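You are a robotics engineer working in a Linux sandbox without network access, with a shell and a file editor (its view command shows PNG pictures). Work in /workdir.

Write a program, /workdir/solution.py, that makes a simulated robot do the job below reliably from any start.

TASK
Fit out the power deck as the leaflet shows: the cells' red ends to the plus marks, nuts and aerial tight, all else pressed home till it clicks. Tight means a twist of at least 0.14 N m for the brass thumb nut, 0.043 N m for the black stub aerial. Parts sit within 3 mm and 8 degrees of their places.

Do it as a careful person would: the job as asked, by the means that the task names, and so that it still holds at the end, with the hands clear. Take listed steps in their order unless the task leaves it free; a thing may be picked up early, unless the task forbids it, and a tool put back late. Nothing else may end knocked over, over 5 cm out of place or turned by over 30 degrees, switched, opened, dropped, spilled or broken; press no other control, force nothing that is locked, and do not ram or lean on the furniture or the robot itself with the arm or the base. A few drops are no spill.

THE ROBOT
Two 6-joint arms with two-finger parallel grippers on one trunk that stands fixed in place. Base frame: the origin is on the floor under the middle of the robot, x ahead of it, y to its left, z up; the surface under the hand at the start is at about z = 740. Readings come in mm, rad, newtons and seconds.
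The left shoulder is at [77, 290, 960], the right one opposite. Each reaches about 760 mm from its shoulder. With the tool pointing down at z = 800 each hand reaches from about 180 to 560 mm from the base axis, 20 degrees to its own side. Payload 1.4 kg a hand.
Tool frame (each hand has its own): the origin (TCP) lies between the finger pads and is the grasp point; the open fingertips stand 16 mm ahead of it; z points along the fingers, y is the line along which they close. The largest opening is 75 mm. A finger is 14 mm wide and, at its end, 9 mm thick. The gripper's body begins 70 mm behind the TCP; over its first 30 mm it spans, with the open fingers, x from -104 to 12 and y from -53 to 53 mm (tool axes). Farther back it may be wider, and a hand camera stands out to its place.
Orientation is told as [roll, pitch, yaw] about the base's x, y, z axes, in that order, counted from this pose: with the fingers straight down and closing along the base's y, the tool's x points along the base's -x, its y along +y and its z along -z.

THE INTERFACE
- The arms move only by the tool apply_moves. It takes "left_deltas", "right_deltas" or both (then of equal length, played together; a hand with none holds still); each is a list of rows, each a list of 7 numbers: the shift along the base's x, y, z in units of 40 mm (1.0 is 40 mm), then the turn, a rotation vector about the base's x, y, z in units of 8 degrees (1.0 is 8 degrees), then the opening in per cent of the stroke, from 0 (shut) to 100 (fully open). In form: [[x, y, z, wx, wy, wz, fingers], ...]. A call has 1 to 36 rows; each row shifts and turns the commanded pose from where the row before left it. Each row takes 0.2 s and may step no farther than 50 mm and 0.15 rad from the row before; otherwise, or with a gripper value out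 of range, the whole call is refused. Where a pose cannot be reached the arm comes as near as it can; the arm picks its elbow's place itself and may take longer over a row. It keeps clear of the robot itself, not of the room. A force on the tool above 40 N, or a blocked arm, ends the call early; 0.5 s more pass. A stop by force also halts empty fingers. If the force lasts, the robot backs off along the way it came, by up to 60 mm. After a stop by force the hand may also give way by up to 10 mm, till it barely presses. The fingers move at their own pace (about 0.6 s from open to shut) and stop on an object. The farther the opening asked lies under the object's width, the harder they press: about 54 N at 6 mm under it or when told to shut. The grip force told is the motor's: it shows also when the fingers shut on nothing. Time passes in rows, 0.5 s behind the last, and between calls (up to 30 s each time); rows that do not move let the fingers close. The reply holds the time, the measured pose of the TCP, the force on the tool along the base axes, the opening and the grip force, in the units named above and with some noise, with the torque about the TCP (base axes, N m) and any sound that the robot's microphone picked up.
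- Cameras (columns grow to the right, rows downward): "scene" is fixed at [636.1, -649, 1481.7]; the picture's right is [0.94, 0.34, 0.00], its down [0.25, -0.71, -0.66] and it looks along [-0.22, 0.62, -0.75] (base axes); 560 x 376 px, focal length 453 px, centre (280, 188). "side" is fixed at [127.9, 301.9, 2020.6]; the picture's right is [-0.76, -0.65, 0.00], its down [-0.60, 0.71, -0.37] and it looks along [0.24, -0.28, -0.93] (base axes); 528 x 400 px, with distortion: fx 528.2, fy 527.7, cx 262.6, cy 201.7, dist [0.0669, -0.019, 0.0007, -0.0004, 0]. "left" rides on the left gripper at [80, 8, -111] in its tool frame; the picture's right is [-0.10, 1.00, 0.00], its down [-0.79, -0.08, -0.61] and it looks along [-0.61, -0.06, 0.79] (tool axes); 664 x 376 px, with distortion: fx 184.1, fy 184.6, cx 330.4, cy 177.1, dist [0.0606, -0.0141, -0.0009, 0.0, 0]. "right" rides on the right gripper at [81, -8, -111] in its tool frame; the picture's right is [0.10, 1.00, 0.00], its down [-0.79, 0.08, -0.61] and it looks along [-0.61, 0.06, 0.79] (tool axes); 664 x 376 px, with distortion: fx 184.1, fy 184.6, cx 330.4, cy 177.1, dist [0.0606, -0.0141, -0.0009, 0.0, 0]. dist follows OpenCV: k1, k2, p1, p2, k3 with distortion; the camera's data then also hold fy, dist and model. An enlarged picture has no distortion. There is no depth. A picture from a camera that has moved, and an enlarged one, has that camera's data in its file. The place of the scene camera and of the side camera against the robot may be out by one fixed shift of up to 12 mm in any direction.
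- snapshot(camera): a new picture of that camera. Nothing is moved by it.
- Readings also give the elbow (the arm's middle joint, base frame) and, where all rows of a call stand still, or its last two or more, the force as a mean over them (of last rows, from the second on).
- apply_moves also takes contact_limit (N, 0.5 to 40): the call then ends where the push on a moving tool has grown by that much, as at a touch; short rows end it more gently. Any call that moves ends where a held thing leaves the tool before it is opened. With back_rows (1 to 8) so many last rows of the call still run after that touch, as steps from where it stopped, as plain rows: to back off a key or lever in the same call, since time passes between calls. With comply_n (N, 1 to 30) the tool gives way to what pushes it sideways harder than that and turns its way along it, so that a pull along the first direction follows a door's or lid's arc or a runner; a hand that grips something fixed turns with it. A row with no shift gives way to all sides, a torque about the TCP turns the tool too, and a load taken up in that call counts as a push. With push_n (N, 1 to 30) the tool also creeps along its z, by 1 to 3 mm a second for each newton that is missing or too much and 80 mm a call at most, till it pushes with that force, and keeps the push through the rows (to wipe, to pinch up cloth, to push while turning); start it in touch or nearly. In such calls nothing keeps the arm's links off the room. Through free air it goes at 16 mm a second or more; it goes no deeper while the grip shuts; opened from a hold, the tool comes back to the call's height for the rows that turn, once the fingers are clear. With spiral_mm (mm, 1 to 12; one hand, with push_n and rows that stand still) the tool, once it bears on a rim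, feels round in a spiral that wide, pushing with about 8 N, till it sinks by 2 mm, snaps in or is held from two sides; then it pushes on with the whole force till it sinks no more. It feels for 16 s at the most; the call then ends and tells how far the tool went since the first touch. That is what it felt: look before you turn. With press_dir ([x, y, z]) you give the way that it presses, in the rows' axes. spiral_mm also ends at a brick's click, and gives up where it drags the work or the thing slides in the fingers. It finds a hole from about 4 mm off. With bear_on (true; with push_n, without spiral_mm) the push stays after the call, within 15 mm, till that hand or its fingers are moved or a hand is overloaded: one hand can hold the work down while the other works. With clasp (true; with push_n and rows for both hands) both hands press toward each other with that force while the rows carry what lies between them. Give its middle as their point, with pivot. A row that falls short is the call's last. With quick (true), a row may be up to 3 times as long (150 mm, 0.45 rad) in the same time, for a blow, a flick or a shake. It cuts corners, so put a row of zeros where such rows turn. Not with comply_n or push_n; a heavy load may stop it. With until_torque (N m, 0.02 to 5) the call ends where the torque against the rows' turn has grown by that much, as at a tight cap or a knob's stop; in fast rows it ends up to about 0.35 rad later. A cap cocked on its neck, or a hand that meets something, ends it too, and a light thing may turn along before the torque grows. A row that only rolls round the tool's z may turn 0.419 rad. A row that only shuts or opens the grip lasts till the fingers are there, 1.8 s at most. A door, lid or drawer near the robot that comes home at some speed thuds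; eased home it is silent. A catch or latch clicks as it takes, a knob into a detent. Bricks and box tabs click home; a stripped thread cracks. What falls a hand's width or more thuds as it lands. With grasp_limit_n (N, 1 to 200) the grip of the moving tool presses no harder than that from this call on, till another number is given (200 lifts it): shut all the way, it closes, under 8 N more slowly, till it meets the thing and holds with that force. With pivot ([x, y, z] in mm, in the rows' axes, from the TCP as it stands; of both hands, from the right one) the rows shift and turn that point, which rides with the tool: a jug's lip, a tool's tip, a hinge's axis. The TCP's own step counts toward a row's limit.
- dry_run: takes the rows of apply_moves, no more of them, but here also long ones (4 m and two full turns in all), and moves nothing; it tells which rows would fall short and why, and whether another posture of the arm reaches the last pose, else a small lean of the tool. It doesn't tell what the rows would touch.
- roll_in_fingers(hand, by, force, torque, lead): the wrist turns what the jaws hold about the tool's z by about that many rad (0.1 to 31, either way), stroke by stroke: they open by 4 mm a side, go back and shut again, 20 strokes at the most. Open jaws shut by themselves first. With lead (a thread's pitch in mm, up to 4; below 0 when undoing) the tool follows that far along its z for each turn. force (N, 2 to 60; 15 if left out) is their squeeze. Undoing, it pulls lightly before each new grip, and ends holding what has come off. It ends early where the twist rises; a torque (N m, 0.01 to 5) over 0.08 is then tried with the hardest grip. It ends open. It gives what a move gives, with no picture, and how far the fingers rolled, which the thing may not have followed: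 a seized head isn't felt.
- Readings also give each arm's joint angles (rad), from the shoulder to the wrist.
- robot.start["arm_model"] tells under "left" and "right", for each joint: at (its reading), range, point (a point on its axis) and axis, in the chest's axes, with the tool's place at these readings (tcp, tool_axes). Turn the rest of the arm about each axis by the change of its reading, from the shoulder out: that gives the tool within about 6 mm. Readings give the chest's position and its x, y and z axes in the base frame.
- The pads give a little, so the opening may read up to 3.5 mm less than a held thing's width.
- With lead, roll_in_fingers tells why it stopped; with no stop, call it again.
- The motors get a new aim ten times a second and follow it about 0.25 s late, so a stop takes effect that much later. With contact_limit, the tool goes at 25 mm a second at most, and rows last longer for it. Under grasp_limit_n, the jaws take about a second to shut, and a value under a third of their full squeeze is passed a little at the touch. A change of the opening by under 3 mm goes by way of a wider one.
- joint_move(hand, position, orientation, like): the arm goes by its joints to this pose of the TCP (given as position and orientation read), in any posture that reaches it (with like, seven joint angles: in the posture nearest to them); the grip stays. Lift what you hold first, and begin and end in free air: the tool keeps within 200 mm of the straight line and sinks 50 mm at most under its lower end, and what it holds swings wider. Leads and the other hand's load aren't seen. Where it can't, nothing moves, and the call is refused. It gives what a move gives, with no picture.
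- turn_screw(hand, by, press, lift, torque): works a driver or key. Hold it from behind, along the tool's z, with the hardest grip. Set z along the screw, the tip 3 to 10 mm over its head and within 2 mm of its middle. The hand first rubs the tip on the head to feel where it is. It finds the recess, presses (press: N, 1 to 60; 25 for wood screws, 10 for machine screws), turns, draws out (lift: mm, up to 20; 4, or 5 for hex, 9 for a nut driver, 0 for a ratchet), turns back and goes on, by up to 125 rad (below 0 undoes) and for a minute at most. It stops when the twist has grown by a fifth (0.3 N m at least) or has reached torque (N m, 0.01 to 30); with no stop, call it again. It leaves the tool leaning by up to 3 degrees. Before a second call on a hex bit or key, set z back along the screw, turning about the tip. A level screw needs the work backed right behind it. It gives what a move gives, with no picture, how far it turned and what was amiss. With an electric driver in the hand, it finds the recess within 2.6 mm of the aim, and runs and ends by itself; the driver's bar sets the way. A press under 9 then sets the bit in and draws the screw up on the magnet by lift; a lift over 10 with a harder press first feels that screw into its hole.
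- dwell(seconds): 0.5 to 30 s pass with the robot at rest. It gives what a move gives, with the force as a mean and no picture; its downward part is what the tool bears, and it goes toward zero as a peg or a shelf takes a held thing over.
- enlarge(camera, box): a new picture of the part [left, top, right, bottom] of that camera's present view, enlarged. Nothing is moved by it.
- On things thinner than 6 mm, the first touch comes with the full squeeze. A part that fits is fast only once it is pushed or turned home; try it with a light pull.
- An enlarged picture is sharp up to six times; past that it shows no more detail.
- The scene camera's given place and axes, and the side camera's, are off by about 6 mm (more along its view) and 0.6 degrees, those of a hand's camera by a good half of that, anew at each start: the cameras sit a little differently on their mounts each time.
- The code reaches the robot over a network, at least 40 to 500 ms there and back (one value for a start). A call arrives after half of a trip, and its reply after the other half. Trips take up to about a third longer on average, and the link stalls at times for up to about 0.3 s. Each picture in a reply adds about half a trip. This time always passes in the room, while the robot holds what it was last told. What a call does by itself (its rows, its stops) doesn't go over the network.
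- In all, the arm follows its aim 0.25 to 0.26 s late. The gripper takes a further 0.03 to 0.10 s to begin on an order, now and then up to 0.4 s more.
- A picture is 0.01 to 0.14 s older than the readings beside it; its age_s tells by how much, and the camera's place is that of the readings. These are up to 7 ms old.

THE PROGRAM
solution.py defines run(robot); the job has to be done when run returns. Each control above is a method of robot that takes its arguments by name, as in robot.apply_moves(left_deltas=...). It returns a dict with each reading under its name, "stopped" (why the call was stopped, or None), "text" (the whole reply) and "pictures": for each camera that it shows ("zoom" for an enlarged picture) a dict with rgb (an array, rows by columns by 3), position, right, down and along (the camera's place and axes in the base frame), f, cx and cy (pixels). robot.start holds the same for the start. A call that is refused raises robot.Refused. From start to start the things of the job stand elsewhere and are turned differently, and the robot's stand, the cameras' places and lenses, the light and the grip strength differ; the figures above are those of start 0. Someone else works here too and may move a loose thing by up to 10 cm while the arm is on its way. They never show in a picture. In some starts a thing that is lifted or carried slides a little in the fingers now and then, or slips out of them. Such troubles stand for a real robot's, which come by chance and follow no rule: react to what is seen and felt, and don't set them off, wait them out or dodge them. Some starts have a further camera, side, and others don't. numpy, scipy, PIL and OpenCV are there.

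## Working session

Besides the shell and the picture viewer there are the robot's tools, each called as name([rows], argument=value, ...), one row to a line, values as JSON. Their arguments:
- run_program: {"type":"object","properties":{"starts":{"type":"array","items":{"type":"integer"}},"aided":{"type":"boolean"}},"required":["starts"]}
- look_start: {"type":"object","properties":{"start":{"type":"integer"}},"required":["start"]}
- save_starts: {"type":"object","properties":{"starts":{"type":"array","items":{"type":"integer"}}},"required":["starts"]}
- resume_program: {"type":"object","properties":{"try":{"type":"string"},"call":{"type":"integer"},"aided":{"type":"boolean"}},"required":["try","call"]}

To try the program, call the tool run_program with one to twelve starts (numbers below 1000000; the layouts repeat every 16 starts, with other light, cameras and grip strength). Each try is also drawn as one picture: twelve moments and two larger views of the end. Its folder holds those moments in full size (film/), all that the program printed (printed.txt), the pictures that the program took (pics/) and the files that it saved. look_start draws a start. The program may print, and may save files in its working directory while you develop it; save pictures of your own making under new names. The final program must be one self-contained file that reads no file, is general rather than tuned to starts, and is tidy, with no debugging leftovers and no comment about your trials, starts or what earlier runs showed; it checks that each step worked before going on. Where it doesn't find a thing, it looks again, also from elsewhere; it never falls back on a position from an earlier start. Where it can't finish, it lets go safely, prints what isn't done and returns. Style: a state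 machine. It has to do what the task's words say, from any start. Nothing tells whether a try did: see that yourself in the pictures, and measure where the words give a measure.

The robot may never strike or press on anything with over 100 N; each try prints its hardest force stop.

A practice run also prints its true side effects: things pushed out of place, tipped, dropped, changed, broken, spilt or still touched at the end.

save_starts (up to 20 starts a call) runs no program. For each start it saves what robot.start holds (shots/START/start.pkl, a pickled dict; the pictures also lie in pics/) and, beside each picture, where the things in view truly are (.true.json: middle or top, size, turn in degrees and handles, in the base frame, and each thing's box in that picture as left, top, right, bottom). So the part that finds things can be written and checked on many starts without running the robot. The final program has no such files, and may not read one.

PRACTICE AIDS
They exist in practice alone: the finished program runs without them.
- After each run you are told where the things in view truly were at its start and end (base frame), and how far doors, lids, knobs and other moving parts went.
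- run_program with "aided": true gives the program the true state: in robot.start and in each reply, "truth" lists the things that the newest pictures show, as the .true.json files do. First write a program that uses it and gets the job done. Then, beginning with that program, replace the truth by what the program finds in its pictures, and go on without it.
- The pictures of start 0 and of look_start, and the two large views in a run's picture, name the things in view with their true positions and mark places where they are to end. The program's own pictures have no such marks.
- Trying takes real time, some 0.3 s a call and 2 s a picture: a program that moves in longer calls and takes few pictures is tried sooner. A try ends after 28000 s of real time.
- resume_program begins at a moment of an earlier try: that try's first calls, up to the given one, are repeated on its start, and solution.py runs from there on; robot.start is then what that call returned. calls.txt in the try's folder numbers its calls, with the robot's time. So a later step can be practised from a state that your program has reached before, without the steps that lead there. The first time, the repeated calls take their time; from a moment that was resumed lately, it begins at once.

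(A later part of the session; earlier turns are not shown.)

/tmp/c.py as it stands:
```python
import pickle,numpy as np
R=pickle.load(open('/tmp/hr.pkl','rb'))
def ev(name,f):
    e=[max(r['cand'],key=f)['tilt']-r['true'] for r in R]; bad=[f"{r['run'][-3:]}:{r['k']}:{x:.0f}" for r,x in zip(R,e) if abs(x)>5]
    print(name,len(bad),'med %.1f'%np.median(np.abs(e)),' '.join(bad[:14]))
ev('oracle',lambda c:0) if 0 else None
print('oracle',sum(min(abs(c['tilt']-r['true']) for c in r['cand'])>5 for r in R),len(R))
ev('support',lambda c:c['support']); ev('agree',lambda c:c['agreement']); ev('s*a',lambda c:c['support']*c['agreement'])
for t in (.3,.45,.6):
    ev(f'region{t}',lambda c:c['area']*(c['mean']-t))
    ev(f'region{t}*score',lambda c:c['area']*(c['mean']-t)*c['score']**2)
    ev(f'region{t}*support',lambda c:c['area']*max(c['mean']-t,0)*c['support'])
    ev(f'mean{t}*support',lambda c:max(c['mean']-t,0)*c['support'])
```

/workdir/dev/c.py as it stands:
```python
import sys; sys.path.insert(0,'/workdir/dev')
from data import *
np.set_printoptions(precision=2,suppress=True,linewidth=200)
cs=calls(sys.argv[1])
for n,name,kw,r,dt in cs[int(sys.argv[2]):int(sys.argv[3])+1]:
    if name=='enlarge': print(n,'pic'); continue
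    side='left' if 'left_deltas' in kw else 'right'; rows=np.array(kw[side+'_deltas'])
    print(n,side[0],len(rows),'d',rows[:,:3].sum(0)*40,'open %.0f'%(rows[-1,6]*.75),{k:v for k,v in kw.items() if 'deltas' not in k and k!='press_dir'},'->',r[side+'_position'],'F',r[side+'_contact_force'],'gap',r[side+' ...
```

```bash
cd /workdir; cat src/j_plan.py
```

```text
# ---------------------------------------------------------------------------
# Planning: which hand takes a part, and how; and where it is put down on the way, if it must be
# ---------------------------------------------------------------------------

RELEASE_PLAY = 2.5
STANDOFF = pose([0, 0, -34])
SLANTS = np.radians([(3.75 * k, lean) for k in range(-48, 48) for lean in ((0,) if k % 2 else (0, -8, 8, -15, 15))
                     if k % 2 == 0 or 8 < abs(k) < 16])


class Grasp:
    """The tool's pose in a part's frame as the fingers close, and once the part has settled between them.

    A `rough` one will hold the part, but there is no telling just how.
    """

    def __init__(self, tool, held, width, opening, tilt, cost, rough=False):
        self.tool, self.held, self.width, self.opening = tool, held, width, opening
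        self.tilt, self.cost, self.rough = tilt, cost, rough


def place_pads(kind, pinch, turn, opening, up):
    """Where the tool, turned so, best lies on a pinch, and the cost of that."""
    axis, middle, size = pinch
    grid = np.insert(np.mgrid[-3:4, -3:4].reshape(2, -1).T / 7, axis, 0, axis=1) * size
    half = np.eye(3)[axis] * size / 2 * (kind is not CELL)
    faces = np.array([grid + half, grid - half]) @ turn
    offsets = np.array([(x, 0, z) for x in np.arange(-9, 9.1, 1.5) for z in np.arange(2, 20, 0.5)])
    x, _, z = np.moveaxis(faces + offsets[:, None, None], -1, 0)
    covered = (np.abs(x) < 7) & (z < 16)
    face = size.prod() / size[axis]
    share = np.minimum(1, covered.mean(2).min(1) * face / min(face, 120))
    off_middle = np.linalg.norm(covered.sum(1) @ grid[:, :2] / np.maximum(covered.sum((1, 2)), 1)[:, None], axis=1)
    places = middle - offsets @ turn.T
    tips = np.vstack([solid.rings.reshape(-1, 3) for solid in gripper(opening).solids[:4]]) @ turn.T
    spare = places @ up + (tips @ up).min() - kind.lowest(pose(turn=np.array([up] * 3)))
    if turn[2, 2] < 0:
        spare = np.minimum(spare, places[:, 2] + tips[:16, 2].min() - kind.floor)
    costs = 3 * (1 - share) ** 2 + 0.03 * off_middle ** 2 + 0.15 * np.maximum(0, 2.5 - spare) + 0.002 * (offsets[:, 0] ** 2 + 16 - offsets[:, 2])
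    costs[(spare < 0.7) | (share < 0.15)] = np.inf
    return places[costs.argmin()], costs.min()


@functools.lru_cache(None)
def grasps(kind, up):
    """The ways to grip a part whose own axes have `up` pointing away from the table."""
    up, found = unit(up), []
    for rank, pinch in enumerate(kind.pinches):
        axis, middle, size = pinch
        for sign, (tilt, lean) in itertools.product((1, -1), SLANTS):
            closing = sign * np.eye(3)[axis]
            square = rot(closing * tilt) @ np.c_[np.cross(closing, [0, 0, -1]), closing, [0, 0, -1]]
            turn = square @ rot_x(lean)
            if turn[:, 2] @ up > -0.5 or abs(turn[:, 1] @ up) > 0.4 or (lean and not kind.fold):
                continue
            for play, penalty in ((5.5, 0), (3, 0.5)):
                opening = round(size[axis] * math.cos(lean) + size[2] * abs(math.sin(lean)) + 2 * play)
                place, cost = place_pads(kind, pinch, turn, opening, up)
                tool = pose(place, turn)
                if cost < math.inf and gripper(opening).distance(apply(inv(tool), kind.shape.cloud[::2])).min() > 0.2:
                    held = pose(middle + square @ turn.T @ (place - middle), square)
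                    cost += penalty + 0.2 * rank + (lean / ((14 if kind is CELL else 8) * DEG)) ** 2
                    found.append(Grasp(tool, held, size[axis], opening, abs(tilt), cost))
    return sorted(found, key=lambda grasp: grasp.cost)


def grasps_at(kind, where):
    """Every (grasp, pose of the part) for a part that lies so; a round part may be thought of as turned."""
    poses = [where @ symmetry for symmetry in kind.symmetries[:12]] if not kind.fold else [where]
    return [(grasp, other) for other in poses for grasp in grasps(kind, tuple(np.round(other[2, :3] * 25).astype(int)))]


def rough_grasps_at(kind, where):
    """The same for grips that only serve to shift the part: at any heading, and anywhere along it."""
    points, found = apply(where, kind.shape.cloud), []
    foot, top = points[:, 2].min(), points[:, 2].max()
    offsets = [offset for offset in range(-36, 37, 12) if abs(offset) < kind.radius - 10]
    for yaw, tilt, offset in itertools.product(np.radians(range(0, 360, 15)), np.radians([0, 15, -15, 30, -30, 45]), offsets):
        turn = rot_z(yaw) @ rot_y(-tilt) @ TOOL_DOWN
        tool = pose(apply(where, kind.middle) + rot_z(yaw) @ [offset, 0, 0] - 13 * turn[:, 2], turn)
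        tool[2, 3] += foot + max(1.2, 0.2 * (top - foot)) - apply(tool, gripper(20).corners)[:, 2].min()
        x, y, z = apply(inv(tool), points).T
        y = y[(np.abs(x) < 7) & (z < 16)]
        if len(y) < 8 or not 5 < np.ptp(y) < 60:
            continue
        tool, skew = inv(where) @ tool @ pose([0, (y.min() + y.max()) / 2, 0]), math.acos(min(1, np.abs(turn[:, 1] @ where[:3, :3]).max()))
        for play, penalty in ((5.5, 0), (3, 0.5)):
            opening = round(np.ptp(y) + 2 * play)
            if gripper(opening).distance(apply(inv(tool), kind.shape.cloud[::2])).min() > 0.2:
                cost = 1.5 + penalty + (tilt / (40 * DEG)) ** 2 + (skew / (35 * DEG)) ** 2 + (offset / 30) ** 2
                found.append((Grasp(tool, tool, np.ptp(y), opening, abs(tilt), cost, rough=True), where))
    return found


def hinge(tool):
    """The point of a fuse about which it turns between the pads, for this pose of the tool in its frame."""
    face = np.array([(x, 0, z) for x in np.linspace(-2.5, 2.5, 6) for z in np.linspace(7.9, 19.4, 12)])
    x, _, z = apply(inv(tool), face).T
    return np.average(face, axis=0, weights=((np.abs(x) < 7) & (z < 16)) + 1e-3) + [0, 0, 1]


def slant_of(tool):
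    """By how much the fingers lean across a fuse: positive where they point to its +x."""
    return math.atan2(tool[0, 2], -tool[2, 2])


def pivoted(tool, by):
    """The tool's pose in a fuse's frame once that has turned so far toward the fingers' line."""
    return turned_about(hinge(tool), rot_y(by * np.sign(slant_of(tool)))) @ tool


class Stroke:
    """A push of a fuse's blades against a wall. It leans by `lean` as they touch, and swings about their tips."""

    def __init__(self, wall, lean, tool):
        self.wall, self.lean = wall, lean
        self.angle = min(abs(slant_of(tool)), lean)
        facing = wall @ pose(turn=rot_z(0 if slant_of(tool) > 0 else math.pi))
        self.tools = [facing @ pose(turn=rot_y((lean - by) * np.sign(slant_of(tool)))) @ pivoted(tool, by)
                      for by in np.linspace(0, self.angle, 7)]
        self.after = pivoted(tool, self.angle)


class Move:
    """One hand takes a part, thought of as lying at `start`, and brings it to `goal`: a seat or a place on the table.

    A fuse may need a `stroke` on the way.
    """

    def __init__(self, cost, hand=None, grasp=None, start=None, goal=None, seat=None, stroke=None):
        self.cost, self.hand, self.grasp, self.start = cost, hand, grasp, start
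        self.goal, self.seat, self.stroke = goal, seat, stroke


class Planner:
    """Weighs the ways to bring a thing to one of some seats.

    `mishaps` are (hand, tool pose) that did not work out. The open fingers keep `least_room` mm from what is known.
    """

    STAGING = 3.0

    def __init__(self, bench, hands, thing, seats, mishaps, least_room=0.3):
        self.bench, self.hands, self.thing, self.kind, self.seats = bench, hands, thing, thing.kind, seats
        self.mishaps, self.least_room = mishaps, least_room
        self.obstacles, self.known_costs = bench.obstacles(without=thing), {}

    def cost(self, hand, tool, opening):
        """How awkward it is to have the tool at this pose."""
        key = hand, opening, np.round(tool * 50).astype(int).tobytes()
        if key not in self.known_costs:
            self.known_costs[key] = math.inf
            shape = gripper(opening)
            heights = apply(tool, shape.corners)[:, 2] - TABLE_Z
            body = heights[shape.corners[:, 2] < -20].min()
            margin = min(hand.model.margin(tool), 0.3) if body > 3 and heights.min() > -3 else -1
            if margin > 0.04 and hand.model.margin(shifted(tool, [0, 0, 35])) > 0.02:
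                known, unknown = self.obstacles.clearance(shape, tool, 12)
                if known > self.least_room:
                    cost = 2 * max(0, 1 - margin / 0.25) ** 2 + 3 * max(0, 1 - known / 4) ** 2
                    cost += 3 * (1 - unknown / 12) ** 2 + 2 * max(0, 1 - body / 15) ** 2
                    cost += sum(2.5 * math.exp(-apart(tool, other) / 40) for whose, other in self.mishaps if whose is hand)
                    self.known_costs[key] = cost
        return self.known_costs[key]

    def stroke(self, hand, tool):
        """The cost of standing up a fuse that is held so, and the best stroke to begin with."""
        best = math.inf, None
        for lean in np.radians([25, 15, 35, 45]):
            model = Stroke(np.eye(4), lean, tool)
            extra = 1 + (lean / (55 * DEG)) ** 2 + 1.5 * (slant_of(model.after) / (14 * DEG)) ** 2
            for wall in WALLS:
                cost, wall = extra + 0.3 * (wall[2, 3] + 3), self.bench.deck @ wall
                for tool_there in model.tools[::3]:
                    cost += 0.5 * self.cost(hand, wall @ tool_there, 18) if cost < best[0] else 0
                if cost < best[0] and hand.model.margin(shifted(wall @ model.tools[-1], -12 * wall[:3, 0])) > 0.02:
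                    best = cost, Stroke(wall, lean, tool)
        return best

    def entering(self, hand, held, width):
        """The best move that seats a part held so."""
        tilt, opening, best = math.acos(np.clip(-held[2, 2], -1, 1)), round(width + 2 * RELEASE_PLAY), Move(math.inf)
        if tilt < (25 if self.kind in FUSES else 60 if self.kind.fold else 7) * DEG:
            for seat, symmetry in itertools.product(self.seats, self.kind.symmetries):
                goal = self.bench.goal(seat) @ symmetry
                cost = (tilt / (25 * DEG)) ** 2 + self.cost(hand, goal @ held, opening) + self.strain(hand, goal @ held, seat)
                if cost < best.cost:
                    best = Move(cost, goal=goal, seat=seat)
        return best

    def seating(self, hand, grasp):
        """The best move that seats a part held so, with a stroke on the way if that is better."""
        best = self.entering(hand, grasp.held, grasp.width)
        if self.kind in FUSES and 8 * DEG < grasp.tilt < 95 * DEG:
            upright = self.entering(hand, pivoted(grasp.held, abs(slant_of(grasp.held))), grasp.width)
            if upright.cost + 1 < best.cost:
                cost, upright.stroke = self.stroke(hand, grasp.held)
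                upright.cost += cost
                best = min(best, upright, key=lambda move: move.cost)
        return best

    def strain(self, hand, tool, seat):
        """A part that is screwed on wants the wrist near the middle of its range, and room to turn it."""
        if not self.kind.thread:
            return 0.0
        if min(hand.model.margin(shifted(tool, by)) for by in (0, self.bench.beside(seat) + [0, 0, 30])) < 0.02:
            return math.inf
        cramped = sum(hand.model.margin(tool @ pose(turn=rot_z(roll))) < 0.1 for roll in (-1.5, -0.8, 0.8, 1.5))
        return 0.3 * hand.model.joints(tool, np.zeros(6))[5] ** 2 + 0.6 * cramped

    def picks(self, ways=grasps_at):
        """Every way to take up the part, cheapest first. The camera should have the part in sight on the way."""
        moves = [Move(grasp.cost + self.cost(hand, start @ grasp.tool, grasp.opening), hand, grasp, start)
                 for grasp, start in ways(self.kind, self.thing.pose) for hand in self.hands]
        moves = [move for move in moves if move.cost < math.inf]
        for move in moves:
            camera = move.start @ move.grasp.tool @ STANDOFF @ move.hand.model.mount
            move.cost += 4 * self.bench.hidden_share(self.thing, camera[:3, 3]) ** 2
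        return sorted(moves, key=lambda move: move.cost)

    def direct(self, picks):
        best = Move(math.inf)
        for pick in picks:
            if pick.cost >= best.cost:
                break
            end = self.seating(pick.hand, pick.grasp)
            if pick.cost + end.cost < best.cost:
                best = Move(pick.cost + end.cost, pick.hand, pick.grasp, pick.start, end.goal, end.seat, end.stroke)
        return best

    def free_spots(self):
        """Poses on the mat, spread round the deck, where there is room to put the part down; and how cramped each is."""
        bench = self.bench
        mat = ndimage.binary_closing(bench.mat, iterations=4)
        taken = (bench.ceiling > 0) | (~mat & (mat.sum() > 1500))
        cells = np.round(apply(inv(bench.deck), self.obstacles.known)[:, :2] / bench.STEP).astype(int) + bench.MIDDLE
        taken[tuple(np.clip(cells, 0, np.array(taken.shape) - 1).T)] = True
        room = ndimage.distance_transform_edt(~ndimage.binary_closing(ndimage.binary_opening(taken, np.ones((2, 2))))) * bench.STEP
        room -= norm(np.ptp(apply(self.thing.pose, self.kind.shape.corners), axis=0)[:2]) / 2
        worth = np.minimum(room, 40) - 0.08 * np.linalg.norm(bench.places - bench.deck[:3, 3], axis=2)
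        worth[(room < 6) | (bench.places[..., 0] < 230)] = -np.inf
        spots = []
        while len(spots) < 14 and worth.max() > -np.inf:
            best = np.unravel_index(worth.argmax(), worth.shape)
            spots.append((bench.places[best], max(0, 1 - room[best] / 25)))
            worth[np.linalg.norm(bench.places - bench.places[best], axis=2) < 55] = -np.inf
        return [(pose(spot, rot_z(k * math.pi / 6)), cramped) for spot, cramped in spots for k in range(12)]

    def putting(self, pick, goal):
        """The cost of putting the part down so."""
        tool = goal @ pick.grasp.held
        if tool[2, 2] > -0.45 or apply(tool, gripper(20).corners)[:, 2].min() < TABLE_Z + 0.3:
            return math.inf
        return self.cost(pick.hand, tool, round(pick.grasp.width + 2 * RELEASE_PLAY) + 2)

    def staged(self, picks, posture, onward, limit=math.inf):
        """The first move of the best plan that puts the part down in a posture and grips it anew at an `onward` cost."""
        best, firsts = Move(limit), {}
        for pick in picks:
            if (posture.rest @ pick.grasp.held)[2, 2] < -0.45:
                firsts.setdefault((pick.hand, np.round(pick.grasp.held[:3, :3], 2).tobytes()), pick)
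        seconds = [(grasp.cost + onward(hand, grasp), hand, grasp, start)
                   for grasp, start in grasps_at(self.kind, posture.rest) if firsts and grasp.cost < 3.5 for hand in self.hands]
        seconds = sorted((second for second in seconds if second[0] < math.inf), key=lambda second: second[0])[:60]
        for place, cramped in self.free_spots if seconds else ():
            base, then = self.STAGING + cramped, math.inf
            for cost, hand, grasp, start in seconds:
                if cost >= then or base + picks[0].cost + cost >= best.cost:
                    break
                then = min(then, cost + self.cost(hand, place @ start @ grasp.tool, grasp.opening))
            for pick in firsts.values():
                if base + then + pick.cost >= best.cost:
                    break
                cost = base + then + pick.cost + self.putting(pick, place @ posture.rest)
                if cost < best.cost:
                    best = Move(cost, pick.hand, pick.grasp, pick.start, place @ posture.rest)
        return best

    def first_move(self, picks, reluctance=0.0):
        """The first move of the best plan, or None; `reluctance` counts against putting the part down."""
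        moves = [self.direct(picks)]
        if picks and moves[0].cost > picks[0].cost + self.STAGING + reluctance:
            moves.append(self.staged(picks, self.kind.at_rest, lambda *way: self.seating(*way).cost, moves[0].cost - reluctance))
        if not any(move.hand for move in moves):
            # A part that lies on its back is first laid on its side.
            moves = [self.staged(picks, posture, lambda _, grasp: (grasp.tilt / (40 * DEG)) ** 8)
                     for posture in self.kind.postures if self.thing.pose[2, 2] + 0.3 < posture.rest[2, 2] < 0.9]
        return min((move for move in moves if move.hand), key=lambda move: move.cost, default=None)

    def shifting(self, limit):
        """A move that only takes the part to a handier place, in any grip that holds it; None if it costs over `limit`."""
        posture = self.thing.posture
        onward = (lambda *way: self.seating(*way).cost) if posture is self.kind.at_rest else (lambda *_: 8.0)
        move = self.staged(self.picks(rough_grasps_at)[:60], posture, onward, limit)
        return move if move.hand else None

    def riddance(self, picks):
        """A move that only puts the part down somewhere free, as near to one of its postures as can be; or None."""
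        best = Move(math.inf)
        for pick in picks[:10]:
            hanging = self.kind.posture(TOOL_DOWN @ pick.grasp.held[:3, :3].T)
            for rank, posture in enumerate([*self.kind.postures, hanging]):
                for place, cramped in self.free_spots:
                    cost = pick.cost + cramped + 3 * min(rank, 1) + 3 * (posture is hanging)
                    cost += self.putting(pick, place @ posture.rest) if cost < best.cost else 0
                    if cost < best.cost:
                        best = Move(cost, pick.hand, pick.grasp, pick.start, place @ posture.rest)
        return best if best.hand else None
```

```bash
cd /workdir; cat src/e_kit.py
```

```text
# ---------------------------------------------------------------------------
# The kit. Each part's frame has its origin under its middle and lies parallel
# to the deck's once the part is seated. The deck's origin is on its plate,
# with x toward the arming socket and y toward the board's side.
# ---------------------------------------------------------------------------

DECK_Z = TABLE_Z + 9


def deck_solids():
    faint = dict(rounding=0.4, trust=0.45)
    solids = [box(0, 0, 220, 100, -5, 0, CREAM, 0.4), box(0, 0, 256, 110, -9, -5, SLATE, **faint)]
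    for s in (1, -1):
        solids += [box(0, s * 52.8, 24, 5.2, -5, 3.2, SLATE, **faint), box(s * 112.8, 0, 5.2, 16, -5, 3.2, SLATE, **faint),
                   spot(s * 122, 0, 7, -4.3, STEEL, 0.3), patch(-23, s * 17, 9, 9, 0.05, RED),
                   box(-88, s * 39.7, 15.4, 15.4, 0, 23.3, CREAM, **faint), box(-66, s * 17, 56, 10, 0, 4.3, CREAM, **faint),
                   cylinder(-88, s * 39.7, 3.8, 21.3, 29.1, BRASS, 1.2, sides=12, crease=0)]
        for t in (1, -1):
            solids += [box(t * 103.8, s * 52.8, 14.5, 5.2, -5, 3.2, SLATE, **faint),
                       box(t * 112.8, s * 45.8, 5.2, 19.2, -5, 3.2, SLATE, **faint),
                       box(-66 + t * 35.05, s * 17, 3.3, 18, 0, 19.8, CREAM, **faint)]
            solids += [box(-66 + t * 24, s * 17 + u * 10.9, 5.8, 2.9, 0, 16, CREAM, **faint) for u in (1, -1)]
    solids += [cylinder(x, y, 8, 0, 8, CREAM, sides=16, **faint) for x, y in ((-6, 41), (46, 41), (98, 41), (46, 0))]
    for x in (-6, 98):
        solids += [cylinder(x, 0, 10, 0, 8, CREAM, sides=16, **faint), cylinder(x, 0, 4.8, 8, 16.5, STEEL, sides=12, **faint)]
    solids += [cylinder(x, -33, 3.8, -1, 5.7, BRASS, 1.0, sides=12, crease=0) for x in (20, 40)]
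    return solids + socket(74, -33, 19.35, 12.35, 0, 7, YELLOW, 2.3, 1.0)


def board_solids():
    solids = [box(0, 0, 119.9, 57.9, 0, 1.7, GREEN), cylinder(52, 18, 7.7, 1.7, 10.5, SLATE, 0.4, sides=16)]
    solids += [spot(x, -19, 6, 1.7, SLATE) for x in (-52, 52)]
    for x, y, width, depth in ((-44, 14, 15.7, 21.7), (-14, 14, 15.7, 21.7), (26, 14, 27.3, 17.3), (22, -17, 17.3, 15.3)):
        solids += socket(x, y, width, depth, 1.7, 8.75, BLACK, 2.3, 1.15)
    for x, colour in ((-26, RED), (-4, BLUE)):
        solids += socket(x, -16, 7.8, 20.8, 1.7, 8.7, colour, 2.8, 1.5)
    return solids


def nut_solids():
    return [cylinder(0, 0, 22.2, 9.3, 17.7, BRASS, 0.4, sides=32), cylinder(0, 0, 10.8, 0, 9.8, BRASS, 0.4),
            spot(0, 0, 5.8, 17.7, BLACK, 0.7)]


def cell_solids():
    lying = pose([0, 0, 9], rot_y(90 * DEG))
    return [s.placed(lying) for s in (cylinder(0, 0, 18, -32.4, 30.6, TEAL, 0.4, sides=32),
                                      cylinder(0, 0, 18.1, 19.4, 30.5, RED, sides=32, crease=1),
                                      cylinder(0, 0, 6, 29.6, 32.4, STEEL, sides=12, trust=0.3))]


def clamp_solids():
    return [box(0, 0, 16, 94, 0, 10.6, ORANGE, 0.7)]


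def charger_solids():
    return [box(0, 0, 22, 12, 0, 7.4, BLACK), box(0, 0, 31.8, 21.9, 7.4, 8.8, GREEN),
            box(9.45, 0, 14.7, 13.9, 8.8, 16.1, STEEL, 0.6), box(-8, 0, 10, 10, 8.8, 15.5, SLATE, 1.5)]


def driver_solids():
    return [box(0, 0, 10, 16, 0, 7.4, BLACK), box(0, 0, 16, 21.9, 7.4, 8.8, PURPLE),
            box(0, 0, 13.9, 13.9, 8.8, 9.6, STEEL, trust=0.4),
            *[box(i * 3.2, 0, 1.1, 13.9, 9.3, 19.9, STEEL, trust=0.6) for i in range(-2, 3)]]


def relay_solids():
    return [box(0, 0, 12, 10, 0, 7.5, BLACK), box(0, 0, 17.8, 15.8, 7.2, 25, BLACK, 0.9)]


def fuse_solids(colour):
    return [box(0, 0, 5.4, 18.9, 7.5, 19.9, colour, 0.6), *[box(0, y, 0.8, 5, 0, 7.8, STEEL) for y in (-4.75, 4.75)]]


def receiver_solids():
    return [box(0, 0, 35.65, 21.8, 0, 14.95, GREY, 1.6), cylinder(8.9, 0, 5.75, 14, 19.9, BRASS, 0.7, sides=16),
            patch(-7.9, 0, 15.85, 13.85, 15, WHITE)]


def link_solids():
    around, rings = np.arange(8) * math.pi / 4, []
    for a, z in [(0, 20.2), *[(a, 27.1) for a in np.linspace(0, math.pi, 7)], (math.pi, 20.2)]:
        radius = 4.6 + 1.8 * np.cos(around)
        rings.append(np.c_[radius * math.cos(a), 1.8 * np.sin(around), z + radius * math.sin(a)])
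    return [box(0, 0, 14.15, 7.1, 0, 7.6, YELLOW), box(0, 0, 19.1, 12, 7.3, 21, YELLOW, 1.0),
            *[Solid(a, b, RED, smooth=True, trust=0.4, crease=0) for a, b in zip(rings, rings[1:])]]


def aerial_solids():
    return [cylinder(0, 0, 14.4, 0, 8.5, BRASS, 0.3, crease=0.6), cylinder(0, 0, 13.8, 8.5, 22.8, BLACK, crease=0),
            cylinder(0, 0, 13.8, 22.8, 31.3, BLACK, top=5.3, crease=0),
            cylinder(0, 0, 5.6, 30.3, 62.6, BLACK, 0.6, top=4.65, sides=12, crease=0)]


def stand_solids():
    return [box(0, 0, 124, 63.5, 0, 8, GREY), *[patch(x, 0, 2, 15, 8, BLACK) for x in (20, 48)],
            *[box(x, y, 6, 3, 8, 12, GREY, trust=0.4) for x in (-50, -6) for y in (-27.8, -8.1, 8.1, 27.8)]]


def rest_solids():
    return [box(x, 0, 8, 64, 0, 10, WOOD) for x in (-36, 36)] + [box(0, 0, 64, 12, 0, 10, WOOD)]


def finger_solids(gap, sections, rounding=0.0):
    """Both fingers in the tool's frame, from sections (z, front x, back x, inner y, outer y)."""
    solids = []
    for s in (1, -1):
        rings = [[(x, s * (gap / 2 + y), z) for x, y in ((back, inner), (front, inner), (front, outer), (back, outer))]
                 for z, front, back, inner, outer in sections]
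        solids += [Solid(a, b, SLATE, rounding, crease=0) for a, b in zip(rings, rings[1:])]
    return solids


def fingertips(gap):
    """The ends of the fingers, exactly as they show."""
    shape = Shape(finger_solids(gap, [(15.1, 6.1, -4.45, 0.8, 2.27), (-4, 6.15, -22.3, 1.0, 5.63)], 0.85), 0.35)
    shape.trust *= shape.points[:, 2] > -2.5
    return shape


@functools.lru_cache(None)
def hand_in_view(gap):
    """What of the gripper is in its own camera's way."""
    sections = (16, 7, -5.3, 0, 3.1), (-13, 7.2, -31, 0.2, 8), (-48, 8.3, -61.2, 2, 21), (-64, 9, -102, 2, 23)
    return Shape(finger_solids(gap, sections) + [box(-46, 0, 116, 110, -105, -64, SLATE), box(-44, 0, 70, 80, -210, -100, SLATE)], 50)


@functools.lru_cache(None)
def gripper(gap):
    """The room taken by the fingers, the gripper's body, the wrist and the camera on its rod."""
    steps = (16, 4.5, 7, -7, 9), (4.5, -13, 7.5, -31, 9.5), (-13, -30, 8.5, -46, 15), (-30, -48, 10, -62, 22), (-48, -62, 12, -104, 26)
    fingers = [box((front + back) / 2, s * (gap + thick) / 2, front - back, thick, start, end, SLATE)
               for end, start, front, back, thick in steps for s in (1, -1)]
    camera = box(0, 0, 28, 46, -28, 1, SLATE).placed(pose([80, 0, -111], rot_y(-37.5 * DEG)))
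    return Shape(fingers + [box(-46, 0, 122, 114, -105, -62, SLATE), box(-44, 0, 76, 86, -210, -100, SLATE),
                            box(35, 0, 100, 34, -150, -124, SLATE), camera], 50)


class Kind:
    """A kind of thing: its shape, how it lies about, where the fingers can pinch it and how it goes in.

    `fold` is how often a turn about z brings it back to itself (0: always). A pinch is the axis along which the
    fingers close, and the middle and size of the box that they close on. Above `floor` a seated part is free to grip.
    It meets its guides `entry` mm above its seat and is surely in them below `caught`. It is pressed home at `button`.
    """

    def __init__(self, name, solids, fold, pinches=(), floor=0.0, entry=7.0, caught=None, button=None, thread=None,
                 lying=None, raised=0.0):
        self.name, self.shape, self.fold, self.thread = name, Shape(solids, 0.8), fold, thread
        self.floor, self.entry, self.caught = floor, entry, caught or entry - 2.7
        self.pinches = [(axis, np.array(middle, float), np.array(size, float)) for axis, middle, size in pinches]
        low, high = self.shape.corners.min(0), self.shape.corners.max(0)
        self.middle, self.radius, self.top = (low + high) / 2, norm(high - low) / 2, high[2]
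        self.button = button or (0, 0, self.top)
        self.bounds = box(*self.middle[:2], *(high - low)[:2], low[2], high[2], GREY)
        self.symmetries = [pose(turn=rot_z(k * 2 * math.pi / (fold or 24))) for k in range(fold or 24)]
        self.usual = self.posture(np.eye(3) if lying is None else lying, raised)
        self.at_rest = self.posture(np.eye(3)) if raised else self.usual

    @property
    def clicks(self):
        return self is not BOARD and not self.thread

    def lowest(self, where):
        return min(apply(where, solid.rings)[..., 2].min() - solid.rounding for solid in self.shape.solids)

    def posture(self, turn, raised=0.0):
        rest = pose(-turn @ self.middle, turn)
        rest[2, 3] += raised - self.lowest(rest)
        fold = self.fold if abs(turn[2, 2]) > 0.99 else 1
        count = math.ceil(max(24, 1.25 * self.radius) / fold) if fold else 1
        return Posture(self.shape, rest, np.arange(count) * 2 * math.pi / count / (fold or 1))

    def postures(self):
        """The ways in which the part can come to rest on the table, the proper one first."""
        points = [solid.rings.reshape(-1, 3) for solid in self.shape.solids]
        centre = np.average([p.mean(0) for p in points], axis=0, weights=[spatial.ConvexHull(p).volume for p in points])
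        faces = spatial.ConvexHull(self.shape.corners - centre).equations
        faces = faces[np.argsort(-faces[:, 3])]
        stable = ((faces[:, :3] * -faces[:, 3:]) @ faces[:, :3].T + faces[:, 3] < 1e-3).all(1) & (faces[:, 3] > 2.2 * faces[0, 3])
        found = [self.at_rest]
        for up in -faces[stable & (self is not CELL), :3]:
            up = up if self.fold else np.array([norm(up[:2]), 0, up[2]])
            up = up if len(points) > 1 else np.abs(up)
            if all(other.rest[2, :3] @ turn[:3, :3] @ up < math.cos(12 * DEG) for other in found for turn in self.symmetries):
                found.append(self.posture(rot_y(-math.acos(np.clip(up[2], -1, 1))) @ rot_z(-math.atan2(up[1], up[0]))))
        return found


class Thread:
    """How a part is screwed down: the width that the fingers close on, their squeeze in newtons as the threads meet
    and for the last turn, and the twist in N m that is asked for."""

    def __init__(self, width, starting_grip, final_grip, tight):
        self.width, self.starting_grip, self.final_grip, self.tight = width, starting_grip, final_grip, tight


class Seat:
    """Where a part belongs: on the deck itself, or on the part in another seat. `beside` is a free spot as high."""

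    def __init__(self, kind, place, on=None, beside=(0, 0, 0)):
        self.kind, self.pose, self.on, self.beside = kind, pose(place), on, beside


X, Y = 0, 1
DECK = Kind('deck', deck_solids(), 1)
STAND = Kind('stand', stand_solids(), 1)
STAND_BASE = Shape(stand_solids()[:1])
REST = Kind('board rest', rest_solids(), 2)
BOARD = Kind('board', board_solids(), 1, [(Y, (22, -1, 5.2), (17, 47.3, 7)), (X, (-29, 14, 5.2), (45.7, 21, 7))], 1.7, 8.5, 2.5,
             button=(-4, -16, 8.7), raised=10)
NUT = Kind('thumb nut', nut_solids(), 0, [(Y, (0, 0, 13.5), (5, 22.2, 8.4))], 10.3, 6.8, 5.5, thread=Thread(22.2, 12, 200, 0.14))
CELL = Kind('cell', cell_solids(), 1, [(Y, (0, 0, 9), (16, 18, 9))], 2, 15.5)
CLAMP = Kind('clamp', clamp_solids(), 2, [(X, (0, 0, 5.3), (16, 16, 10))], 0.5, 5.8)
CHARGER = Kind('charger', charger_solids(), 1, [(Y, (7, 0, 12.4), (10, 13.9, 7)), (X, (1.9, 0, 12.2), (29.8, 9, 6.4))], 8.8)
DRIVER = Kind('driver', driver_solids(), 2, [(axis, (0, 0, 14.6), (13.9, 13.9, 10.5)) for axis in (X, Y)], 10.5)
RELAY = Kind('relay', relay_solids(), 2, [(axis, (0, 0, 16), (17.8, 15.8, 17)) for axis in (X, Y)], 8)
FUSES = RED_FUSE, BLUE_FUSE = [
    Kind(name, fuse_solids(colour), 2, [(Y, (0, 0, 13.7), (5.4, 18.9, 12.4))], 4, lying=rot_y(90 * DEG))
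    for name, colour in (('red fuse', RED), ('blue fuse', BLUE))]
RECEIVER = Kind('receiver', receiver_solids(), 1, [(Y, (0, 0, 8.5), (16, 21.8, 11)), (X, (0, 0, 8.5), (35.7, 16, 11))], 3, 5.7,
                button=(-9, 0, 15))
LINK = Kind('arming link', link_solids(), 2, [(axis, (0, 0, 14), (19.1, 12, 12)) for axis in (Y, X)], 7.5)
AERIAL = Kind('aerial', aerial_solids(), 0, [(Y, (0, 0, 15), (4, 13.8, 14))], 8.5, 5, 3.8, thread=Thread(13.8, 8, 38, 0.043))

# The leaflet, step by step
BOARD_SEAT, RECEIVER_SEAT = Seat(BOARD, (46, 19, 8)), Seat(RECEIVER, (30, -33, 0))
LEAFLET = [[BOARD_SEAT],
           [Seat(NUT, (-6, 0, 9.7), beside=(12.5, 0, 0)), Seat(NUT, (98, 0, 9.7), beside=(-12.5, 0, 0))],
           [Seat(CELL, (-66, 17, 4.3)), Seat(CELL, (-66, -17, 4.3))],
           [Seat(CLAMP, (-88, 0, 23.3))],
           [Seat(CHARGER, (26, 14, 1.7), BOARD_SEAT), *[Seat(DRIVER, (x, 14, 1.7), BOARD_SEAT) for x in (-44, -14)]],
           [Seat(BLUE_FUSE, (-4, -16, 1.7), BOARD_SEAT), Seat(RED_FUSE, (-26, -16, 1.7), BOARD_SEAT),
            Seat(RELAY, (22, -17, 1.7), BOARD_SEAT)],
           [RECEIVER_SEAT],
           [Seat(LINK, (74, -33, 0)), Seat(AERIAL, (9, 0, 15.1), RECEIVER_SEAT, beside=(-17, 0, 0))]]
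SEATS = [seat for step in LEAFLET for seat in step]
KINDS = list(dict.fromkeys(seat.kind for seat in SEATS))

# Upright faces of the jig that a fuse's blades can be pushed against: x points out of each
WALLS = [pose(place, rot_z(facing * DEG)) for z in (-3, -1.2) for s in (1, -1) for place, facing in (
    *[((x, s * 55.4, z), s * 90) for x in (-106, 0, 106)], *[((s * 115.4, y, z), 90 - s * 90) for y in (-45.8, 45.8)])]
```

```bash
cd /workdir; cat dev/show.sh; cat dev/tr.py; cat dev/sheet.py; W=190 dev/show.sh 023_start133 466 506 'sight\|route'
```

```text
#!/bin/bash
# show.sh run from to [grep -v pattern]
awk -v a=$2 -v b=$3 '$1>=a && $1<=b' /workdir/runs/$1/dbg.txt | grep -v "route.*\[0\]" | grep -Ev "${4:-zzzz}" | sed -E 's/ +/ /g; s/stopped in row ([0-9]+) \((left|right) hand\): the force on the tool changed.*/STOP \1/' | cut -c1-${W:-200}
import sys; sys.path.insert(0,'/workdir/dev')
from data import *
cs=calls(sys.argv[1]); last={}
for n,name,kw,r,dt in cs[int(sys.argv[2]):int(sys.argv[3])+1]:
    if name!='enlarge' and n: continue
    tr=r.get('truth') or []; tr=tr['things'] if isinstance(tr,dict) else tr
    s=' ; '.join('%s %s y%.0f t%s z%s'%(t['name'].split()[-1][:5],[round(x) for x in t['centre']],t['yaw'],t.get('tilt'),[round(x) for x in t['foot_top_z']]) for t in tr if any(w in t['name'] for w in sys.argv[4:]))
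    if s!=last and s: print(n,s.replace(', ',' ')); last=s
import sys
sys.path.insert(0,'/workdir/dev')
from data import *
run,cols,cw,ch,sc=sys.argv[1],int(sys.argv[2]),int(sys.argv[3]),int(sys.argv[4]),float(sys.argv[5])
P=pictures(run); ns=[]
for a in sys.argv[6:]:
    if '-' in a: x,y=a.split('-'); ns+=[n for n in range(int(x),int(y)+1) if n in P]
    else: ns.append(int(a))
ims=[]
for n in ns:
    im=rgb(P[n]); y,x=max(0,(im.shape[0]-ch)//2),max(0,(im.shape[1]-cw)//2); ims.append(im[y:y+ch,x:x+cw])
sheet(ims,cols,labels=ns,scale=sc)
468 sight right score 0.00 0 [0. 0. 0.] [0. 0. 0.]
468 observe right [262.68 230.01 1.19] [('aerial', 0.9), ('arming link', 0.85), ('driver', 0.83)]
468 plan driver right tilt 22.5 cost 1.63 seat [-44. 14. 1.7] width 13.9 [ 7.09 -0. 28.49] 0.3 
470 sight right score 0.00 0 [0. 0. 0.] [0. 0. 0.]
470 close 0.54 0.8 [ 0.86 0.45 -1.98 2.68 -2.51 0.77] lowest -1.98
478 pick miss [0.65 0.5 0. ] touch False False gap 12.5 [ 1.54 -0.12 1.93]
479 TROUBLE Slip('a part slipped out of the fingers')
480 said stopped in row 2 (right hand): the held thing left the tool; the commanded pose is now the 
482 sight right score 0.00 0 [0. 0. 0.] [0. 0. 0.]
482 observe right [265. 225. -9.] [('driver', 0.91), ('aerial', 0.88), ('arming link', 0.88), ('red fuse', 0.88)]
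482 == choose t 1153.3 cpu 265
484 sight right score 0.00 0 [0. 0. 0.] [0. 0. 0.]
484 observe right [288.79 202.13 1.17] [('red fuse', 0.95), ('driver', 0.9), ('aerial', 0.88), ('arming link', 0.85)]
484 plan driver right tilt 15.0 cost 12.81 seat None width 16.49 [-2.91 -0.02 2.16] 0.3 rough
486 sight right score 0.00 0 [0. 0. 0.] [0. 0. 0.]
486 close 0.84 0.89 [-0.52 0.94 -0.71 0.01 0.33 0.99] lowest -0.57
492 pick miss [ 0.47 0.23 -0.39] touch False False gap 14.2 [-0.2 0.34 0.51]
495 sight right score 0.00 0 [0. 0. 0.] [0. 0. 0.]
495 held 0.72 0.8 [-0.64 -0.01 0.47 -0.46 3.3 -1.29] 14.2 False
499 down 2.37
502 == choose t 1198.7 cpu 283
504 sight right score 0.86 1381 [-0.08 0.07 -2.41] [ 0.1 -0.23 -0.12]
504 observe right [185.2 -61.16 3.35] [('driver', 0.94)]
504 plan driver right tilt 0.0 cost 12.56 seat None width 16.28 [-0. -0. 0.06] 0.3 rough
506 sight right score 0.00 0 [0. 0. 0.] [0. 0. 0.]
506 close 0.75 0.83 [ 1.16 -1.39 -2.47 0.24 -1.11 -0.1 ] lowest -2.17
```

```bash
cd /workdir; W=190 dev/show.sh 023_start140 483 503 'sight\|route'; echo; W=190 dev/show.sh 023_start142 534 585 'sight\|route'
```

```text
483 sight left score 0.78 1178 [ 0.33 -0.16 -0.11] [ 0.03 0.1 -0.26]
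483 result driver 0.86 [-0.2 -0.24 0.6 ] [0.35 0.06 0.23] True
483 == choose t 1139.9 cpu 233
485 sight left score 0.00 0 [0. 0. 0.] [0. 0. 0.]
485 observe left [226.9 4.39 1.33] [('driver', 0.84), ('arming link', 0.82)]
485 plan driver left tilt 7.5 cost 0.35 seat [-14. 14. 1.7] width 13.9 [ 1.91 -0. 29.48] 0.3 
487 sight left score 0.00 0 [0. 0. 0.] [0. 0. 0.]
487 close 0.8 0.9 [ 1.14 3.62 -0.92 -0.29 -0.24 1.2 ] lowest -0.41
495 pick miss [1.08 0.88 0.41] touch False False gap 12.7 [-0.4 -0.05 2.31]
496 TROUBLE Slip('a part slipped out of the fingers')
497 said stopped in row 1 (left hand): the held thing left the tool; the commanded pose is now the 
499 sight left score 0.95 22 [-0.45 0.76 0.69] [-0.03 -0.05 0.04]
499 observe left [220. 5. -9.] [('driver', 0.81), ('arming link', 0.8)]
499 == choose t 1174.5 cpu 246
501 sight left score 0.00 0 [0. 0. 0.] [0. 0. 0.]
501 observe left [230.75 26.49 -1.08] [('arming link', 0.91), ('driver', 0.89)]
501 plan driver left tilt 15.0 cost 12.94 seat None width 21.93 [ 9.54 0.83 10.35] 0.3 rough
503 sight left score 0.00 0 [0. 0. 0.] [0. 0. 0.]
503 close 0.71 0.8 [ 2.13 0.55 0.02 -1.88 3.27 0.42] lowest -0.65

536 sight left score 0.89 772 [ 0.54 0.61 -0.26] [0.06 0.13 0.06]
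536 observe left [-189.28 51.36 1.02] [('driver', 0.85)]
536 plan driver left tilt 0.0 cost 0.12 seat [-44. 14. 1.7] width 13.9 [-0. -0. 28.6] 0.3 
538 sight left score 0.00 0 [0. 0. 0.] [0. 0. 0.]
538 close 0.84 0.9 [ 0.87 0.73 -0.53 -1. 1.83 -0.34] lowest -0.62
546 pick miss [-0.5 0.57 0.33] touch False False gap 12.5 [-0.13 -0.09 0.74]
547 route left [40, 12, 0]
549 sight left score 0.90 875 [-0.56 0.92 1.62] [ 0.32 0.12 -0.28]
549 held 0.65 0.82 [-1.46 0.02 -0.31 -0.19 -6.86 0.34] 12.5 False
549 replan tilt 6.86 cost 3.12 None False
549 route left [92, 28, 0]
551 sight left score 0.00 0 [0. 0. 0.] [0. 0. 0.]
551 held 0.67 0.81 [ 0.93 -0.01 0.03 0.09 3.96 -0.2 ] 12.5 False
555 down 0.4
558 == choose t 1215.9 cpu 292
560 sight left score 0.86 922 [-0.2 0.53 -0.44] [ 0.22 -0.01 -0.16]
560 observe left [-186.44 44.17 1.38] [('blue fuse', 1.0), ('driver', 0.87)]
560 plan driver left tilt 0.0 cost 0.12 seat [-44. 14. 1.7] width 13.9 [ 0. 0. 28.6] 0.3 
562 sight left score 0.00 0 [0. 0. 0.] [0. 0. 0.]
562 close 0.82 0.88 [ 0.56 -0.08 0.55 0.17 -0.04 -0.5 ] lowest 0.56
568 pick miss [ 0.15 -0.13 0.15] touch False False gap 12.3 [-0.42 0.23 0.14]
569 route left [90, 17, 0]
571 sight left score 0.88 881 [-1.2 2.09 0.94] [ 0.19 0.07 -0.36]
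571 held 0.62 0.8 [-1.95 -0.06 0.34 0.13 -7.05 0.25] 12.3 False
571 replan tilt 7.06 cost 3.12 None False
571 route left [136, 43, 0]
573 sight left score 0.00 0 [0. 0. 0.] [0. 0. 0.]
573 held 0.67 0.83 [ 0.02 -0.01 -0.01 -0. -0.03 -0.24] 12.3 False
577 down 0.52
580 == choose t 1254.9 cpu 299
582 sight left score 0.88 988 [ 1.22 0.44 -0.95] [0.07 0.11 0.09]
582 observe left [-183.25 44.75 1.49] [('driver', 0.95), ('blue fuse', 0.81)]
582 plan driver left tilt 0.0 cost 0.12 seat [-44. 14. 1.7] width 13.9 [ 0. 0. 28.6] 0.3 
584 sight left score 0.00 0 [0. 0. 0.] [0. 0. 0.]
584 close 0.82 0.87 [ 1.06 0.62 1.25 -1.29 -0.18 0.6 ] lowest 1.14
```

```bash
cd /workdir; python3 dev/tr.py 023_start133 466 506 driver; python3 dev/tr.py 023_start140 483 503 driver;  python3 dev/tr.py 023_start142 534 585 driver; python3 dev/c.py 023_start133 471 481 | cut -c1-250;  python3 dev/sheet.py 023_start142 4 400 376 0.8 538 549 551 562 571 573 584 597
```

```text
468 drive [466 -26 750] y167 t0 z[740 760] ; drive [610 -224 750] y-137 t0 z[740 760]
482 drive [466 -26 750] y167 t0 z[740 760] ; drive [582 -249 750] y43 t180 z[740 760]
495 drive [466 -26 750] y167 t0 z[740 760] ; drive [321 -148 767] y31 t179 z[756 777]
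483 drive [509 104 750] y30 t0 z[740 760] ; drive [371 284 769] y135 t0 z[759 779]
499 drive [528 119 748] y-143 t95 z[739 757] ; drive [371 284 769] y135 t0 z[759 779]
536 drive [430 229 750] y120 t0 z[740 760] ; drive [414 8 769] y-90 t0 z[759 779]
549 drive [413 39 793] y90 t0 z[783 803] ; drive [414 8 769] y-90 t0 z[759 779]
551 drive [423 225 769] y180 t7 z[758 780] ; drive [414 8 769] y-90 t0 z[759 779]
560 drive [424 225 750] y-180 t0 z[740 760] ; drive [414 8 769] y-90 t0 z[759 779]
571 drive [412 39 789] y90 t0 z[779 799] ; drive [414 8 769] y-90 t0 z[759 779]
573 drive [425 222 769] y0 t7 z[758 780] ; drive [414 8 769] y-90 t0 z[759 779]
582 drive [425 224 750] y0 t0 z[740 760] ; drive [414 8 769] y-90 t0 z[759 779]
471 r 3 d [  6.39   3.19 -20.38] open 25 {} -> [603.2, -230.1, 782.8] F [-5.3, -0.7, 0.7] gap 25.0 0.1  
472 r 1 d [-0.63  0.58 -0.2 ] open 25 {} -> [603.4, -229.6, 783.3] F [-0.4, -0.2, 0.5] gap 25.0 0.0  
473 r 1 d [-0.69  0.28 -0.45] open 25 {} -> [601.0, -229.9, 781.3] F [4.8, 0.0, -1.1] gap 25.0 0.1  
474 r 1 d [ 1.6   1.35 -3.43] open 25 {} -> [602.9, -228.5, 778.3] F [-5.0, -0.9, 0.5] gap 25.0 0.0  
475 r 1 d [ 1.17  1.29 -3.59] open 25 {} -> [603.9, -227.1, 775.6] F [-4.0, -0.7, -0.4] gap 25.0 0.1  
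476 r 1 d [ 1.15  1.1  -3.66] open 25 {} -> [604.7, -225.8, 771.9] F [-0.9, -0.1, 0.3] gap 25.0 0.1  
477 r 1 d [ 0.87  0.61 -2.38] open 25 {} -> [605.3, -225.8, 769.3] F [-1.6, 0.0, 0.3] gap 25.0 0.0  
478 r 1 d [0. 0. 0.] open 0 {'grasp_limit_n': 200} -> [605.3, -225.5, 769.5] F [2.3, -0.5, 2.1] gap 12.5 50.9  
479 r 3 d [-0.24  0.09 25.09] open 0 {} -> [605.6, -225.0, 792.2] F [0.0, 0.0, -1.0] gap 0.0 27.6  
480 r 3 d [-0.19  0.66 23.42] open 0 {} -> [605.5, -225.0, 796.3] F [1.0, 0.7, -0.1] gap 0.0 39.2 stopped in row 2 (right hand): the held thing left the tool; the comma 
481 r 9 d [-83.08  -1.72 164.9 ] open 12 {} -> [523.3, -227.3, 959.4] F [3.8, 1.3, 1.4] gap 12.2 0.1  
```

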